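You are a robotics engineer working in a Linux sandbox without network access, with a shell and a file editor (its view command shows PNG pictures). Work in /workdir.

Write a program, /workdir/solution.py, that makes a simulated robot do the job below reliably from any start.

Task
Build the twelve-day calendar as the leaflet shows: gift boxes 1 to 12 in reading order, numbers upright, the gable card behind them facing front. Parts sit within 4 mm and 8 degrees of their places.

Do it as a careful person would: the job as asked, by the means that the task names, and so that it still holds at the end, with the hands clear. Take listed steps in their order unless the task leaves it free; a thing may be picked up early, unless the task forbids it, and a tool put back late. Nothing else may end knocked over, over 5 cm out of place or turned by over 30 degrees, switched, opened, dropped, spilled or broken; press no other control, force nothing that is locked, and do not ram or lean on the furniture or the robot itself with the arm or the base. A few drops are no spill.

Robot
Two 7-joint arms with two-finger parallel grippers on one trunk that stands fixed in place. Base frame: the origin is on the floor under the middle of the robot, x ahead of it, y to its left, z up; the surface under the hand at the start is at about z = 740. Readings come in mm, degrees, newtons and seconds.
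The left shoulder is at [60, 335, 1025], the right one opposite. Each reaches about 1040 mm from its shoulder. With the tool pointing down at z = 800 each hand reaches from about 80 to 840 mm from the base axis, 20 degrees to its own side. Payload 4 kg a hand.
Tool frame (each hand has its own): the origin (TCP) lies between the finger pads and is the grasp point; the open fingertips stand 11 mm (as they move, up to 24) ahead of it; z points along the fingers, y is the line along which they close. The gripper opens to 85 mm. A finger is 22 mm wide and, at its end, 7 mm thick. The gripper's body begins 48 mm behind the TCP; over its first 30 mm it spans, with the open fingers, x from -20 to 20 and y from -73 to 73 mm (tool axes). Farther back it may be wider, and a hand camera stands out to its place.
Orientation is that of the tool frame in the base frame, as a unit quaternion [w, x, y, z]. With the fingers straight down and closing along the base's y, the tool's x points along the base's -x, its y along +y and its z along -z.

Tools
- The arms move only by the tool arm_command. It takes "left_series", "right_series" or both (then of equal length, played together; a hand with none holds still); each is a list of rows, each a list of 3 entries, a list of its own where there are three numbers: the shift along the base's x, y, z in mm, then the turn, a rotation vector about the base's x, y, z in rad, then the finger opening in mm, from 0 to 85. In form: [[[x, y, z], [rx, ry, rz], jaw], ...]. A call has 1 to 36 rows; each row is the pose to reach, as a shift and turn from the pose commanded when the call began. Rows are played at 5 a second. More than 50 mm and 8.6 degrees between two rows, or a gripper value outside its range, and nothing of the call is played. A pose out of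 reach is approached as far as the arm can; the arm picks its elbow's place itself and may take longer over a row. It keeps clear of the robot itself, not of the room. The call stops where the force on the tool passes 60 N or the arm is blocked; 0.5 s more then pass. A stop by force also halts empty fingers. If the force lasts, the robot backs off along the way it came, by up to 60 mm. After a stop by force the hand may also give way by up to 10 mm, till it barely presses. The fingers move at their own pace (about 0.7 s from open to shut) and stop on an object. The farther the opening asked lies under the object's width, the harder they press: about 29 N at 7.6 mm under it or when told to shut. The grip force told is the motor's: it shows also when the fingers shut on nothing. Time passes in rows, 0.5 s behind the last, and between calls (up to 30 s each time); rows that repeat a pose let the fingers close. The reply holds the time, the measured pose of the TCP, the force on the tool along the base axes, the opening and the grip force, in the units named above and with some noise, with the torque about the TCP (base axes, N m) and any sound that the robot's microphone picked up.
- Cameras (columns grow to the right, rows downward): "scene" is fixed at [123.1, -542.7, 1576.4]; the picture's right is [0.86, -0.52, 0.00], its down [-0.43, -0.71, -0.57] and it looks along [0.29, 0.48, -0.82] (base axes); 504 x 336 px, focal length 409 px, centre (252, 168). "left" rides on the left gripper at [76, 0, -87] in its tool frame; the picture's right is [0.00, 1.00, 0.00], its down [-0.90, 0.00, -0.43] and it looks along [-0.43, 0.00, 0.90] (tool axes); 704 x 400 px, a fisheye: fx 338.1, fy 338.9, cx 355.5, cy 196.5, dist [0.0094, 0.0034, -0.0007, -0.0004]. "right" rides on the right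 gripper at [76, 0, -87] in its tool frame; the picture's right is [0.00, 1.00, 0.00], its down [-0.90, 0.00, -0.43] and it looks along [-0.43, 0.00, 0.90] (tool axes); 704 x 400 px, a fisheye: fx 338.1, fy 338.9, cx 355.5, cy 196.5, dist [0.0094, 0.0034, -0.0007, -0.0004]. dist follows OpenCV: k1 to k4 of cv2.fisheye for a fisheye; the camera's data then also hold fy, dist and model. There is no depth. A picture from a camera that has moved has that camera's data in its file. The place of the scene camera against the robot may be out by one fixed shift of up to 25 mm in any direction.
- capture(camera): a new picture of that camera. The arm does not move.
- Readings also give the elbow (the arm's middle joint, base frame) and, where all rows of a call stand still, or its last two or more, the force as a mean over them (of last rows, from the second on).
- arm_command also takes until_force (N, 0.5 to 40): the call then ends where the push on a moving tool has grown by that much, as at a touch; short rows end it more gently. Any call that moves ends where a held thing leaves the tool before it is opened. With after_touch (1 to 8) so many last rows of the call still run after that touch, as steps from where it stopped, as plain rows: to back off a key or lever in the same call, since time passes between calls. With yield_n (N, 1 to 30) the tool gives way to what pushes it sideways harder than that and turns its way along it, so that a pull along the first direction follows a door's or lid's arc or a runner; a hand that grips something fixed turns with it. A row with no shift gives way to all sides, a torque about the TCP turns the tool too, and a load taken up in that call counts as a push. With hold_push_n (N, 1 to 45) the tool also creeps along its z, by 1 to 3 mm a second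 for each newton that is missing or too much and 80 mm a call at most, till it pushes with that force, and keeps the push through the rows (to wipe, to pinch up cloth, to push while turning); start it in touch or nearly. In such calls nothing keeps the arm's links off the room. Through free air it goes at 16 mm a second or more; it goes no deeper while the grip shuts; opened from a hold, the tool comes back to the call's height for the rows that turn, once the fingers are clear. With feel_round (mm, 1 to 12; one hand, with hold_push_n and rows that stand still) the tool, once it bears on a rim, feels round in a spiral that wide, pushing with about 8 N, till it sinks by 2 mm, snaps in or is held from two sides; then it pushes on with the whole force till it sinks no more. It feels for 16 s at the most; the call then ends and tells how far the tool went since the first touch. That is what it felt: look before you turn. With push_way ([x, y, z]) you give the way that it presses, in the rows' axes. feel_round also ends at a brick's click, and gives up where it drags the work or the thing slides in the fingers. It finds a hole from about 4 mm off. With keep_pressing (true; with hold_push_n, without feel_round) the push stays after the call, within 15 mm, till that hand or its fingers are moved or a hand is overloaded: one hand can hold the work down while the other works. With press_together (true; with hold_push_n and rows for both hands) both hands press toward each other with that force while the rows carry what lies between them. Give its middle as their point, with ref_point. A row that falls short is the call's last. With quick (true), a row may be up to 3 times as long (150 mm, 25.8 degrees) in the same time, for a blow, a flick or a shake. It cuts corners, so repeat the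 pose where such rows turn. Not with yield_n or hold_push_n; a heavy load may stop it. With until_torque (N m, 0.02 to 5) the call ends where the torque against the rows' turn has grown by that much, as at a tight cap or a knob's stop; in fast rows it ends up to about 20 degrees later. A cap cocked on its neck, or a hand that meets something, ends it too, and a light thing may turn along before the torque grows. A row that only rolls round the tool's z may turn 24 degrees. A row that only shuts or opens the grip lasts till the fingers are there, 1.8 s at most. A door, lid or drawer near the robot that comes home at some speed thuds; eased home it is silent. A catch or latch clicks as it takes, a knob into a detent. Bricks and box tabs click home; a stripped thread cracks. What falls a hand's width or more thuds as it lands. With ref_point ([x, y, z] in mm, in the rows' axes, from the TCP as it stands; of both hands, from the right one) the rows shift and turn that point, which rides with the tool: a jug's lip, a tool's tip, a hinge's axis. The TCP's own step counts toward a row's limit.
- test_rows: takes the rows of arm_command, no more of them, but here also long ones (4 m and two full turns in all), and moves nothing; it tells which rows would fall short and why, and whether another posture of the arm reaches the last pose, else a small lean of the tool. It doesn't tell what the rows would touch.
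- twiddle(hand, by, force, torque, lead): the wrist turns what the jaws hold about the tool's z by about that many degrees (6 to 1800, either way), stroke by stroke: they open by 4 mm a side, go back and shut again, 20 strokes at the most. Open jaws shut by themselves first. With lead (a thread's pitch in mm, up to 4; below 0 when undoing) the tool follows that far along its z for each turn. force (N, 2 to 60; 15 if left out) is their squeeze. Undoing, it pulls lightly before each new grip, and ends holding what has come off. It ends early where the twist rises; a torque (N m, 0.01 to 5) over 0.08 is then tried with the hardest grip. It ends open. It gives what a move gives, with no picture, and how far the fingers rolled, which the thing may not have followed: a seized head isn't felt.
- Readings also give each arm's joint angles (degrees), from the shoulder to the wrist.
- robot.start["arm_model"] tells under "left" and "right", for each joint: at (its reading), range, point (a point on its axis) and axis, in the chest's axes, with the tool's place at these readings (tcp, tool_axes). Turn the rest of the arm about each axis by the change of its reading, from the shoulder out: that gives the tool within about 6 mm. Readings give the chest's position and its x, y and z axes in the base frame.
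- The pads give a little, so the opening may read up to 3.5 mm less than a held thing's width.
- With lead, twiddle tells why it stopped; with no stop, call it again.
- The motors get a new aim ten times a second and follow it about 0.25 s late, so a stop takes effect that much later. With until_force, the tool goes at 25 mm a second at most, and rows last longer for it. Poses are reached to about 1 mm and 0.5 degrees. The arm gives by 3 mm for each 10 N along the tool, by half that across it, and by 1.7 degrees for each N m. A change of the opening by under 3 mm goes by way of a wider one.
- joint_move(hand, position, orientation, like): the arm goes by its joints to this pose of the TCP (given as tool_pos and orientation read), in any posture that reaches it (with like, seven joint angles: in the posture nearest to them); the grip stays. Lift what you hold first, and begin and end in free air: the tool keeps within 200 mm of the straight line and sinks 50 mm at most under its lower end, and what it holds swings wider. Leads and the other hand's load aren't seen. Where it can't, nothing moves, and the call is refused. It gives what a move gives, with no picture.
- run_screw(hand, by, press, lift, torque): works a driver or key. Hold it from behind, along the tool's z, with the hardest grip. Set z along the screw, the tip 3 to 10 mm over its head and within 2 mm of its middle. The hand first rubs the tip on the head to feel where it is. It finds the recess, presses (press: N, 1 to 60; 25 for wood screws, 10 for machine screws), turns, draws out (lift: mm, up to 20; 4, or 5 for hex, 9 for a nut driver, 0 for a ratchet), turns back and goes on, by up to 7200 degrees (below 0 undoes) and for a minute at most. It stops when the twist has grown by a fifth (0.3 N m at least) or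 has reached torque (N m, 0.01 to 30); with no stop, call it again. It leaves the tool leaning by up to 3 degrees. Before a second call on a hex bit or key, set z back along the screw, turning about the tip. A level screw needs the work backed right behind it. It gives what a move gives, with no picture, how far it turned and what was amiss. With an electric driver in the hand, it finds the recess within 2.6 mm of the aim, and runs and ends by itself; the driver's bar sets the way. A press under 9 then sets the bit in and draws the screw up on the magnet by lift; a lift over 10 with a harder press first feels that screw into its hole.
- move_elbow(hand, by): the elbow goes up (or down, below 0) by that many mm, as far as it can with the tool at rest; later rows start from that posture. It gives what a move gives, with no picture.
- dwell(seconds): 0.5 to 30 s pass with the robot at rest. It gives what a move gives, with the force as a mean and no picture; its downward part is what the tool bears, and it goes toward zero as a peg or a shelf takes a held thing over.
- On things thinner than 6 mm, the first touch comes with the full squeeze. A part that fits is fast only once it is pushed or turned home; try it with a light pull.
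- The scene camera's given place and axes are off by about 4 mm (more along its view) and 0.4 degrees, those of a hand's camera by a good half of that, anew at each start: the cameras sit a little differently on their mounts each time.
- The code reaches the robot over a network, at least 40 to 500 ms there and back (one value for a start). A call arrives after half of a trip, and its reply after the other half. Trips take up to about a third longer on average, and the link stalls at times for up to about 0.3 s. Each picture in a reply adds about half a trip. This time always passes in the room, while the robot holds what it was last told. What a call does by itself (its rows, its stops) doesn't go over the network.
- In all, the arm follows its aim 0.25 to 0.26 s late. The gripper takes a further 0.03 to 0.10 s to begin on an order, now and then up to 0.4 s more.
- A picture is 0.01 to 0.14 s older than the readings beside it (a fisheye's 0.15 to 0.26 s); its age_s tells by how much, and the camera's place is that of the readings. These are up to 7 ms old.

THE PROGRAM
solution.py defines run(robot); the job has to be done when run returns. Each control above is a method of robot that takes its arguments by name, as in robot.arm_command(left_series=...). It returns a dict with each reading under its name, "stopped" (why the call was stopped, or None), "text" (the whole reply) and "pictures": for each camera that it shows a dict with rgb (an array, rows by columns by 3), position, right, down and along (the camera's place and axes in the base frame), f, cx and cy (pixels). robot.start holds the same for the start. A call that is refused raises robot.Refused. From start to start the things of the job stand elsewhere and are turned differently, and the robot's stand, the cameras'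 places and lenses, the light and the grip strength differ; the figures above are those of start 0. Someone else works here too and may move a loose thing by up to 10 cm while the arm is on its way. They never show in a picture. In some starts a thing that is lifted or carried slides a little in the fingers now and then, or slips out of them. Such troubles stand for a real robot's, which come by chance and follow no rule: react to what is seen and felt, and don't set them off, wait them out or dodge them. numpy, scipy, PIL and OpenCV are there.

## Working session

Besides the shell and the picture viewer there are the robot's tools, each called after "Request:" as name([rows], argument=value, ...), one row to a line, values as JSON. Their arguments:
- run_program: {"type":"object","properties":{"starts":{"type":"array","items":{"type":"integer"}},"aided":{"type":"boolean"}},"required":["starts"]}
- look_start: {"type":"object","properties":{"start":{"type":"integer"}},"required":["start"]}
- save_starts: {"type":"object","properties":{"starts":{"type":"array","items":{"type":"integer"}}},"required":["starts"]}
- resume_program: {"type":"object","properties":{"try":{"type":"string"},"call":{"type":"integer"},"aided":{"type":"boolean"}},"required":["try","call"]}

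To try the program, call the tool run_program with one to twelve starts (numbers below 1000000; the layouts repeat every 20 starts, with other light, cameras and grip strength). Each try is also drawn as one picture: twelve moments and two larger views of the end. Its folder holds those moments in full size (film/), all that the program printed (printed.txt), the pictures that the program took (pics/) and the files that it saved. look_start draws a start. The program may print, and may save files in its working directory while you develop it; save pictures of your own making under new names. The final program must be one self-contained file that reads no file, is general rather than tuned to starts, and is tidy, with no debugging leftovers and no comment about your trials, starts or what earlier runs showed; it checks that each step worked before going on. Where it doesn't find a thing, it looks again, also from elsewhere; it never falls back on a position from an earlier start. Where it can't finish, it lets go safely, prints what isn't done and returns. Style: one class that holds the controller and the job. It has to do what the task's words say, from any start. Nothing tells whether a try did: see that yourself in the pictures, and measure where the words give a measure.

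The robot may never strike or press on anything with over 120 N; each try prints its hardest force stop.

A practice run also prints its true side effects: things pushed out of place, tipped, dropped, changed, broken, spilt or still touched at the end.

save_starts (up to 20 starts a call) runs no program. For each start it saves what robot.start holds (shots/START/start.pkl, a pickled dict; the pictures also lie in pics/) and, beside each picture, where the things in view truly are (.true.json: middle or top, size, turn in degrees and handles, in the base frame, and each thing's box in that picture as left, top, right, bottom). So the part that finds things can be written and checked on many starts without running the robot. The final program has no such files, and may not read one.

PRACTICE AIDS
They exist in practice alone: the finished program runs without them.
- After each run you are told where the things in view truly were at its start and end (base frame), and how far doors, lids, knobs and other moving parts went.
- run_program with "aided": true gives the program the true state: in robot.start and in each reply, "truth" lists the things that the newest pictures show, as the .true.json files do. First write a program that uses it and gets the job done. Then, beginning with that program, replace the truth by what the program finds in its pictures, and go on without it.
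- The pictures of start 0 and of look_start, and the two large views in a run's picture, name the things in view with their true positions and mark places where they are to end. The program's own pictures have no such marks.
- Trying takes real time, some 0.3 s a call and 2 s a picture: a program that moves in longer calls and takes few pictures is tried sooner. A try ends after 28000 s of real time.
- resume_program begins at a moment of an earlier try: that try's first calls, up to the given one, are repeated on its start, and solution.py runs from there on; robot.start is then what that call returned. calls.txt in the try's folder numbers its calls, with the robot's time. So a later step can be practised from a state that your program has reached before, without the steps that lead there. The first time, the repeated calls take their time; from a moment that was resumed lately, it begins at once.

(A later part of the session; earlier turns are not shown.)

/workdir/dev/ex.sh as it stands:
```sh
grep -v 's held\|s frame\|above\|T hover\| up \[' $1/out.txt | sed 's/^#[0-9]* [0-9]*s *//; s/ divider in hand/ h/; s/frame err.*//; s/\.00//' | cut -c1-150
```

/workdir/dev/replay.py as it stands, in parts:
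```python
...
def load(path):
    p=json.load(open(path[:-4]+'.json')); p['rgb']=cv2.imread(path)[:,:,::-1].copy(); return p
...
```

```bash
cd /workdir; for s in 90 91 93; do echo == $s; grep -E "set_plate|set_box|FORCED|recover_|search_box|!!" runs/046_start$s/out.txt | sed 's/^#\([0-9]*\) [0-9]*s */\1 /; s/ \[.*//' | cut -c1-110 | tr '\n' ';'; echo; done; echo; grep -A22 "set_plate 4" runs/046_start91/out.txt | grep -v " L ((" | cut -c1-190 | head -14; for s in 83 97; do echo == $s; grep -E "set_plate|spiral|level_plate (l|r)" runs/046_start$s/out.txt | sed 's/^#\([0-9]*\) [0-9]*s */\1 /' | cut -c1-130 | head -12; done; python3 - <<'E'
import pickle,glob
for r in sorted(glob.glob('runs/046_*/log.pkl')):
    L=pickle.load(open(r,'rb'))
    print(r[14:16],max([t['tilt'] for e in L.values() if 5 in e['racked'] for t in e['truth'] or [] if 'card' in t['name']]),end='; ')
E
```

```text
== 90
41 set_plate 3;58 set_plate 4;76 set_plate 2;94 set_plate 1;112 set_plate 0;130 set_box 1;148 set_box 2;167 set_box 3;183 set_box 4;199 set_box 5;215 set_box 6;   !! #226 arm_command stopped in row 10 (right hand): the held thing left the tool; the commanded pose is now;227 search_box 6;258 set_box 7;274 set_box 8;293 set_box 9;312 set_box 10;318 FORCED DROP 10 row 4 of 6;320 search_box 10;351 recover_box 10;406 set_box 11;424 set_box 12;440 set_plate 5;451 FORCED DROP s5 row 9 of 13;455 recover_plate 5;483 take recover_plate right;
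== 91
   !! #1 joint_move head pan, tilt:;   !! #2 joint_move head pan, tilt:;   !! #3 arm_command head pan, tilt:;   !! #5 arm_command head pan, tilt:;   !! #7 arm_command head pan, tilt:;   !! #8 joint_move head pan, tilt:;   !! #9 arm_command head pan, tilt:;   !! #11 arm_command head pan, tilt:;   !! #13 arm_command head pan, tilt:;   !! #14 arm_command head pan, tilt:;   !! #16 arm_command head pan, tilt:;   !! #18 arm_command head pan, tilt:;   !! #19 joint_move head pan, tilt:;   !! #20 arm_command head pan, tilt:;   !! #22 arm_command head pan, tilt:;   !! #24 arm_command head pan, tilt:;   !! #25 arm_command head pan, tilt:;   !! #27 arm_command head pan, tilt:;   !! #28 arm_command head pan, tilt:;   !! #29 joint_move head pan, tilt:;   !! #30 arm_command head pan, tilt:;   !! #32 arm_command head pan, tilt:;   !! #34 arm_command head pan, tilt:;   !! #36 arm_command head pan, tilt:;   !! #38 arm_command head pan, tilt:;   !! #39 joint_move head pan, tilt:;   !! #40 arm_command head pan, tilt:;41 set_plate 3;   !! #42 arm_command head pan, tilt:;   !! #44 arm_command head pan, tilt:;   !! #45 arm_command head pan, tilt:;   !! #46 arm_command head pan, tilt:;   !! #47 arm_command head pan, tilt:;   !! #48 arm_command head pan, tilt:;   !! #49 arm_command head pan, tilt:;   !! #50 arm_command head pan, tilt:;   !! #52 arm_command head pan, tilt:;   !! #53 arm_command head pan, tilt:;   !! #54 arm_command head pan, tilt:;   !! #55 arm_command head pan, tilt:;   !! #56 arm_command head pan, tilt:;   !! #57 arm_command head pan, tilt:;   !! #58 arm_command head pan, tilt:;58 set_plate 4;   !! #59 arm_command head pan, tilt:;   !! #60 arm_command head pan, tilt:;   !! #62 arm_command head pan, tilt:;   !! #63 arm_command head pan, tilt:;   !! #64 arm_command head pan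, tilt:;   !! #65 arm_command head pan, tilt:;   !! #66 arm_command head pan, tilt:;   !! #67 arm_command head pan, tilt:;   !! #68 arm_command head pan, tilt:;   !! #70 arm_command head pan, tilt:;   !! #71 arm_command head pan, tilt:;   !! #72 arm_command head pan, tilt:;   !! #73 arm_command head pan, tilt:;   !! #74 arm_command head pan, tilt:;   !! #75 arm_command head pan, tilt:;   !! #76 arm_command head pan, tilt:;76 set_plate 2;   !! #77 arm_command head pan, tilt:;   !! #78 arm_command head pan, tilt:;   !! #80 arm_command head pan, tilt:;   !! #81 arm_command head pan, tilt:;   !! #82 arm_command head pan, tilt:;   !! #83 arm_command head pan, tilt:;   !! #84 arm_command head pan, tilt:;   !! #85 arm_command head pan, tilt:;   !! #86 arm_command head pan, tilt:;   !! #88 arm_command head pan, tilt:;   !! #89 arm_command head pan, tilt:;   !! #90 arm_command head pan, tilt:;   !! #91 arm_command head pan, tilt:;   !! #92 arm_command head pan, tilt:;   !! #93 arm_command head pan, tilt:;   !! #94 arm_command head pan, tilt:;94 set_plate 1;   !! #95 arm_command head pan, tilt:;   !! #96 arm_command head pan, tilt:;   !! #98 arm_command head pan, tilt:;   !! #99 arm_command head pan, tilt:;   !! #100 arm_command head pan, tilt:;   !! #101 arm_command head pan, tilt:;   !! #102 arm_command head pan, tilt:;   !! #103 arm_command head pan, tilt:;103 FORCED DROP s1 row 9 of 12;   !! #104 arm_command head pan, tilt:;   !! #105 arm_command head pan, tilt:;   !! #106 arm_command head pan, tilt:;107 recover_plate 1;   !! #108 arm_command head pan, tilt:;   !! #109 arm_command head pan, tilt:;   !! #110 joint_move head pan, tilt:;   !! #111 arm_command head pan, tilt:;   !! #113 arm_command head pan, tilt:;   !! #115 arm_command head pan, tilt:;   !! #117 arm_command head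 pan, tilt:;   !! #119 arm_command head pan, tilt:;   !! #120 joint_move head pan, tilt:;   !! #121 arm_command head pan, tilt:;   !! #123 arm_command head pan, tilt:;   !! #125 arm_command head pan, tilt:;   !! #127 arm_command head pan, tilt:;   !! #129 arm_command head pan, tilt:;   !! #130 arm_command head pan, tilt:;   !! #131 joint_move head pan, tilt:;   !! #132 arm_command head pan, tilt:;   !! #133 joint_move head pan, tilt:;   !! #134 arm_command head pan, tilt:;   !! #135 arm_command head pan, tilt:;   !! #136 arm_command head pan, tilt:;   !! #137 arm_command head pan, tilt:;   !! #138 arm_command head pan, tilt:;138 take recover_plate left;   !! #139 arm_command head pan, tilt:;   !! #140 arm_command head pan, tilt:;   !! #141 arm_command head pan, tilt:;   !! #142 arm_command head pan, tilt:;   !! #143 arm_command head pan, tilt:;   !! #144 arm_command head pan, tilt:;   !! #145 arm_command head pan, tilt:;   !! #146 arm_command head pan, tilt:;   !! #147 arm_command head pan, tilt:;   !! #148 arm_command head pan, tilt:;   !! #149 joint_move head pan, tilt:;   !! #150 arm_command head pan, tilt:;   !! #152 arm_command head pan, tilt:;   !! #153 arm_command head pan, tilt:;   !! #154 arm_command head pan, tilt:;   !! #155 arm_command head pan, tilt:;   !! #156 arm_command head pan, tilt:;   !! #157 arm_command head pan, tilt:;   !! #158 arm_command head pan, tilt:;   !! #159 arm_command head pan, tilt:;159 set_plate 0;   !! #160 arm_command head pan, tilt:;   !! #161 arm_command head pan, tilt:;   !! #162 joint_move head pan, tilt:;   !! #163 arm_command head pan, tilt:;   !! #165 arm_command head pan, tilt:;   !! #166 arm_command head pan, tilt:;   !! #167 arm_command head pan, tilt:;   !! #168 arm_command head pan, tilt:;   !! #169 arm_command head pan, tilt:;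   !! #170 arm_command head pan, tilt:;   !! #171 arm_command head pan, tilt:;   !! #173 arm_command head pan, tilt:;   !! #174 arm_command head pan, tilt:;   !! #175 arm_command head pan, tilt:;   !! #176 arm_command head pan, tilt:;   !! #177 arm_command head pan, tilt:;   !! #178 arm_command head pan, tilt:;   !! #179 arm_command head pan, tilt:;179 set_box 1;   !! #180 arm_command head pan, tilt:;   !! #181 arm_command head pan, tilt:;   !! #182 joint_move head pan, tilt:;   !! #183 arm_command head pan, tilt:;   !! #185 arm_command head pan, tilt:;   !! #186 arm_command head pan, tilt:;   !! #187 arm_command head pan, tilt:;   !! #188 arm_command head pan, tilt:;   !! #189 arm_command head pan, tilt:;   !! #191 arm_command head pan, tilt:;   !! #192 arm_command head pan, tilt:;   !! #193 arm_command head pan, tilt:;   !! #194 arm_command head pan, tilt:;   !! #195 arm_command head pan, tilt:;   !! #196 arm_command head pan, tilt:;197 set_box 2;   !! #198 arm_command head pan, tilt:;   !! #199 arm_command head pan, tilt:;   !! #201 arm_command head pan, tilt:;   !! #202 arm_command head pan, tilt:;   !! #203 arm_command head pan, tilt:;   !! #204 arm_command head pan, tilt:;   !! #205 arm_command head pan, tilt:;   !! #207 arm_command head pan, tilt:;   !! #208 arm_command head pan, tilt:;   !! #209 arm_command head pan, tilt:;   !! #210 arm_command head pan, tilt:;   !! #211 arm_command head pan, tilt:;   !! #212 arm_command head pan, tilt:;213 set_box 3;   !! #214 arm_command head pan, tilt:;   !! #215 arm_command head pan, tilt:;   !! #217 arm_command head pan, tilt:;   !! #218 arm_command head pan, tilt:;   !! #219 arm_command head pan, tilt:;   !! #220 arm_command head pan, tilt:;   !! #221 arm_command head pan, tilt:;   !! #222 arm_command head pan, tilt:;222 search_box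 3;   !! #223 arm_command head pan, tilt:;   !! #224 arm_command head pan, tilt:;   !! #226 arm_command head pan, tilt:;   !! #228 arm_command head pan, tilt:;   !! #230 arm_command head pan, tilt:;   !! #231 arm_command head pan, tilt:;   !! #232 arm_command head pan, tilt:;   !! #233 arm_command head pan, tilt:;   !! #234 arm_command head pan, tilt:;   !! #236 arm_command head pan, tilt:;   !! #237 arm_command head pan, tilt:;   !! #238 arm_command head pan, tilt:;   !! #239 arm_command head pan, tilt:;   !! #240 arm_command head pan, tilt:;   !! #241 arm_command head pan, tilt:;242 set_box 4;   !! #243 arm_command head pan, tilt:;   !! #244 arm_command head pan, tilt:;   !! #246 arm_command head pan, tilt:;   !! #247 arm_command head pan, tilt:;   !! #248 arm_command head pan, tilt:;   !! #249 arm_command head pan, tilt:;   !! #250 arm_command head pan, tilt:;   !! #252 arm_command head pan, tilt:;   !! #253 arm_command head pan, tilt:;   !! #254 arm_command head pan, tilt:;   !! #255 arm_command head pan, tilt:;   !! #256 arm_command head pan, tilt:;   !! #257 arm_command head pan, tilt:;258 set_box 5;   !! #259 arm_command head pan, tilt:;   !! #260 arm_command head pan, tilt:;   !! #262 arm_command head pan, tilt:;   !! #263 arm_command head pan, tilt:;   !! #264 arm_command head pan, tilt:;   !! #265 arm_command head pan, tilt:;   !! #266 arm_command head pan, tilt:;   !! #268 arm_command head pan, tilt:;   !! #269 arm_command head pan, tilt:;   !! #270 arm_command head pan, tilt:;   !! #271 arm_command head pan, tilt:;   !! #272 arm_command head pan, tilt:;   !! #273 arm_command head pan, tilt:;274 set_box 6;   !! #275 arm_command head pan, tilt:;   !! #276 arm_command head pan, tilt:;   !! #278 arm_command head pan, tilt:;   !! #279 arm_command head pan, tilt:;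   !! #280 arm_command head pan, tilt:;   !! #281 arm_command head pan, tilt:;   !! #282 arm_command head pan, tilt:;   !! #284 arm_command head pan, tilt:;   !! #285 arm_command head pan, tilt:;   !! #286 arm_command head pan, tilt:;   !! #287 arm_command head pan, tilt:;   !! #288 arm_command head pan, tilt:;   !! #289 arm_command head pan, tilt:;290 set_box 7;   !! #291 arm_command head pan, tilt:;   !! #292 arm_command head pan, tilt:;   !! #294 arm_command head pan, tilt:;   !! #295 arm_command head pan, tilt:;   !! #296 arm_command head pan, tilt:;   !! #297 arm_command head pan, tilt:;   !! #298 arm_command head pan, tilt:;   !! #300 arm_command head pan, tilt:;   !! #301 arm_command head pan, tilt:;   !! #302 arm_command head pan, tilt:;   !! #303 arm_command head pan, tilt:;   !! #304 arm_command head pan, tilt:;   !! #305 arm_command head pan, tilt:;306 set_box 8;   !! #307 arm_command head pan, tilt:;   !! #308 arm_command head pan, tilt:;   !! #310 arm_command head pan, tilt:;   !! #311 arm_command head pan, tilt:;   !! #312 arm_command head pan, tilt:;   !! #313 arm_command head pan, tilt:;   !! #314 arm_command head pan, tilt:;   !! #316 arm_command head pan, tilt:;   !! #317 arm_command head pan, tilt:;   !! #318 arm_command head pan, tilt:;   !! #319 arm_command head pan, tilt:;   !! #320 arm_command head pan, tilt:;   !! #321 arm_command head pan, tilt:;322 set_box 9;   !! #323 arm_command head pan, tilt:;   !! #324 arm_command head pan, tilt:;   !! #326 arm_command head pan, tilt:;   !! #327 arm_command head pan, tilt:;   !! #328 arm_command head pan, tilt:;   !! #329 arm_command head pan, tilt:;   !! #330 arm_command head pan, tilt:;   !! #332 arm_command head pan, tilt:;   !! #333 arm_command head pan, tilt:;   !! #334 arm_command head pan, tilt:;   !!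 #335 arm_command head pan, tilt:;   !! #336 arm_command head pan, tilt:;   !! #337 arm_command head pan, tilt:;338 set_box 10;   !! #339 arm_command head pan, tilt:;   !! #340 arm_command head pan, tilt:;   !! #342 arm_command head pan, tilt:;   !! #343 arm_command head pan, tilt:;   !! #344 arm_command head pan, tilt:;   !! #345 arm_command head pan, tilt:;   !! #346 arm_command head pan, tilt:;   !! #348 arm_command head pan, tilt:;   !! #349 arm_command head pan, tilt:;   !! #350 arm_command head pan, tilt:;   !! #351 arm_command head pan, tilt:;   !! #352 arm_command head pan, tilt:;   !! #353 arm_command head pan, tilt:;354 set_box 11;   !! #355 arm_command head pan, tilt:;   !! #356 arm_command head pan, tilt:;   !! #358 arm_command head pan, tilt:;   !! #359 arm_command head pan, tilt:;   !! #360 arm_command head pan, tilt:;   !! #361 arm_command head pan, tilt:;   !! #362 arm_command head pan, tilt:;   !! #364 arm_command head pan, tilt:;   !! #365 arm_command head pan, tilt:;   !! #366 arm_command head pan, tilt:;   !! #367 arm_command head pan, tilt:;   !! #368 arm_command head pan, tilt:;   !! #369 arm_command head pan, tilt:;370 set_box 12;   !! #371 arm_command head pan, tilt:;   !! #372 arm_command head pan, tilt:;   !! #374 arm_command head pan, tilt:;   !! #375 arm_command head pan, tilt:;   !! #376 arm_command head pan, tilt:;   !! #377 arm_command head pan, tilt:;   !! #378 arm_command head pan, tilt:;   !! #380 arm_command head pan, tilt:;   !! #381 arm_command head pan, tilt:;   !! #382 arm_command head pan, tilt:;   !! #383 arm_command head pan, tilt:;   !! #384 arm_command head pan, tilt:;   !! #385 arm_command head pan, tilt:;386 set_plate 5;   !! #387 arm_command head pan, tilt:;   !! #388 arm_command head pan, tilt:;   !! #389 joint_move head pan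, tilt:;   !! #390 arm_command head pan, tilt:;   !! #392 arm_command head pan, tilt:;   !! #393 arm_command head pan, tilt:;   !! #394 arm_command head pan, tilt:;   !! #395 arm_command head pan, tilt:;   !! #396 arm_command head pan, tilt:;   !! #397 arm_command head pan, tilt:;397 FORCED DROP s5 row 2 of 8;   !! #398 arm_command head pan, tilt:;   !! #399 arm_command head pan, tilt:;   !! #400 arm_command head pan, tilt:;401 recover_plate 5;   !! #402 arm_command head pan, tilt:;   !! #403 arm_command head pan, tilt:;   !! #404 joint_move head pan, tilt:;   !! #405 arm_command head pan, tilt:;   !! #407 arm_command head pan, tilt:;   !! #409 arm_command head pan, tilt:;   !! #411 arm_command head pan, tilt:;   !! #413 arm_command head pan, tilt:;   !! #414 joint_move head pan, tilt:;   !! #415 arm_command head pan, tilt:;   !! #416 joint_move head pan, tilt:;   !! #417 arm_command head pan, tilt:;   !! #419 arm_command head pan, tilt:;   !! #421 arm_command head pan, tilt:;   !! #423 arm_command head pan, tilt:;   !! #425 arm_command head pan, tilt:;   !! #426 arm_command head pan, tilt:;   !! #427 joint_move head pan, tilt:;   !! #428 arm_command head pan, tilt:;   !! #429 arm_command head pan, tilt:;   !! #430 arm_command head pan, tilt:;   !! #431 arm_command head pan, tilt:;   !! #432 arm_command head pan, tilt:;432 take recover_plate left;   !! #433 arm_command head pan, tilt:;   !! #434 arm_command head pan, tilt:;   !! #436 arm_command head pan, tilt:;   !! #437 arm_command head pan, tilt:;   !! #438 arm_command head pan, tilt:;   !! #439 arm_command head pan, tilt:;   !! #440 arm_command head pan, tilt:;   !! #441 arm_command head pan, tilt:;   !! #442 arm_command head pan, tilt:;   !! #443 arm_command head pan, tilt:;   !! #445 arm_command head pan, tilt:;   !!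 #446 arm_command head pan, tilt:;   !! #447 joint_move head pan, tilt:;
== 93
28 set_plate 3;45 set_plate 4;63 set_plate 2;81 set_plate 1;99 set_plate 0;117 set_box 1;135 set_box 2;151 set_box 3;167 set_box 4;183 set_box 5;199 set_box 6;215 set_box 7;231 set_box 8;247 set_box 9;263 set_box 10;270 FORCED DROP 10 row 1 of 12;272 search_box 10;294 set_box 11;310 set_box 12;   !! #318 arm_command stopped in row 8 (left hand): the held thing left the tool; the commanded pose is now t;319 search_box 12;343 set_plate 5;354 FORCED DROP s5 row 6 of 8;358 recover_plate 5;386 take recover_plate right;

#58 115s set_plate 4 [0.0 -30.5 6.0 0.0 0.0 0.0]
   !! #59 arm_command head pan, tilt: [-3.1, 59.5] [[502.4, -55.8, 899.9], [320.0, -379.8, 1029.9]]
   !! #60 arm_command head pan, tilt: [-3.1, 59.5] [[495.7, 206.8, 921.1], [320.1, -379.6, 1029.9]]
#61 119s   fit_outline measure_racked [0.6 -1.0 0.0 -0.0 0.0 0.0] 0.58
   !! #62 arm_command head pan, tilt: [-3.1, 59.5] [[502.4, 129.3, 828.6], [320.0, -379.8, 1029.9]]
   !! #63 arm_command head pan, tilt: [-3.1, 59.5] [[501.8, 130.3, 828.9], [320.0, -379.8, 1029.9]]
   !! #64 arm_command head pan, tilt: [-3.1, 59.5] [[500.4, 130.6, 798.8], [320.0, -379.8, 1029.9]]
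   !! #65 arm_command head pan, tilt: [-3.1, 59.5] [[500.5, 130.6, 798.9], [320.0, -379.8, 1029.9]]
   !! #66 arm_command head pan, tilt: [-3.1, 59.5] [[500.2, 130.6, 820.9], [320.0, -379.8, 1029.9]]
   !! #67 arm_command head pan, tilt: [-3.1, 59.5] [[500.2, 131.4, 918.0], [320.0, -379.8, 1029.9]]
   !! #68 arm_command head pan, tilt: [-3.1, 59.5] [[461.3, -132.2, 841.1], [320.0, -379.7, 1029.9]]
#69 132s       T held long divider in hand [74.4 -0.1 -25.4] in frame [0.2 -32.1 70.0] yaw 0.00 tilt 0 frame err [-1.1 -0.6 -0.1]
#69 132s   fit_outline aim_plate [-1.1 -0.4 0.0 -0.1 0.0 0.0] 0.57
#69 132s   fit_outline track_frame [0.2 -0.1 0.0 0.0 0.0 0.0] 0.92
== 83
28 set_plate 3 [0.0 18.5 6.0 0.0 0.0 0.0]
39 spiral (36.00 22.00 2) [0.6 0.7 21.4 -0.1 0.0 -0.0] F [-0.1 -0.1 -0.6] 100T [0.9 3.9 -5.0] 
45 set_plate 4 [0.0 -30.5 6.0 0.0 0.0 0.0]
57 spiral (36.00 22.00 2) [-3.1 -1.6 22.3 -0.0 0.6 -0.2] F [-0.8 1.5 1.6] 100T [1.5 39.6 -14.0] 
57 level_plate left long [77.5 -0.0 -27.6 -180.0 10.1 0.0] [0.0 -30.5 6.0 180.0 0.0 0.0]
69 spiral (36.00 22.00 2.50) [-0.2 -0.2 22.6 -0.0 0.0 0.2] F [-0.2 0.4 -0.5] 100T [3.1 0.3 3.0] 
75 set_plate 2 [-49.0 -6.0 6.0 90.0 0.0 0.0]
87 spiral (36.00 22.00 2) [-0.7 -0.0 22.2 -0.1 0.1 0.0] F [-0.0 -0.7 -0.1] 100T [-1.4 -1.7 -3.0] 
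93 set_plate 1 [0.0 -6.0 6.0 90.0 0.0 0.0]
151 spiral (36.00 22.00 2) [-0.3 0.8 22.4 0.2 -0.2 0.1] F [-0.5 1.6 -0.8] 100T [5.1 5.1 3.0] 
157 set_plate 0 [49.0 -6.0 6.0 90.0 0.0 0.0]
171 spiral (36.00 22.00 2) [0.0 0.3 22.7 -0.1 0.2 -0.1] F [-0.3 0.6 -0.8] 100T [0.6 -2.2 0.0] 
== 97
28 set_plate 3 [0.0 18.5 6.0 0.0 0.0 0.0]
39 spiral (36.00 22.00 2) [-1.3 0.8 27.3 -0.1 0.1 -0.4] F [2.9 -0.3 3.2] 100T [-4.7 6.0 0.0] STOP
39 level_plate left long [25.3 0.2 -39.6 -0.1 -0.1 0.0] [0.0 18.5 6.0 0.0 0.0 0.0]
51 spiral (36.00 22.00 2.50) [-1.4 -0.2 22.8 -0.3 0.0 0.1] F [-1.1 0.9 0.4] 100T [2.1 3.7 3.0] 
57 set_plate 4 [0.0 -30.5 6.0 0.0 0.0 0.0]
69 spiral (36.00 22.00 2) [0.4 0.1 22.6 -0.0 0.0 -0.1] F [-0.0 1.2 -0.2] 100T [0.2 3.2 -2.0] 
75 set_plate 2 [-49.0 -6.0 6.0 90.0 0.0 0.0]
87 spiral (36.00 22.00 2) [0.1 -0.3 22.6 -0.1 0.0 0.2] F [0.1 -0.7 -0.5] 100T [0.2 3.2 0.0] 
93 set_plate 1 [0.0 -6.0 6.0 90.0 0.0 0.0]
105 spiral (36.00 22.00 2) [0.2 -0.9 21.3 -0.0 -0.2 -0.2] F [0.2 0.5 0.0] 100T [-0.3 5.1 -1.0] 
111 set_plate 0 [49.0 -6.0 6.0 90.0 0.0 0.0]
123 spiral (36.00 22.00 2) [0.5 0.6 23.4 0.1 0.1 -0.1] F [-0.5 0.3 0.5] 100T [1.0 0.3 -3.0] 
83 5; 87 0; 88 0; 89 0; 90 0; 91 3; 93 0; 95 0; 96 0; 97 0; 98 0; 99 0; 
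```

```bash
cd /workdir && cmp <(cat src/*.py) solution.py && echo same && cp -r src dev/src_v11 && wc solution.py && ls src && python3 -m py_compile solution.py && grep -n -i -E "truth|open\(|pickle|imwrite|\.save\(|start [0-9]|debug" solution.py | head
```

```text
same
 1888 11583 97594 solution.py
a_head.py
b_see.py
c_move.py
d_job.py
e_hunt.py
f_rescue.py
g_main.py
```

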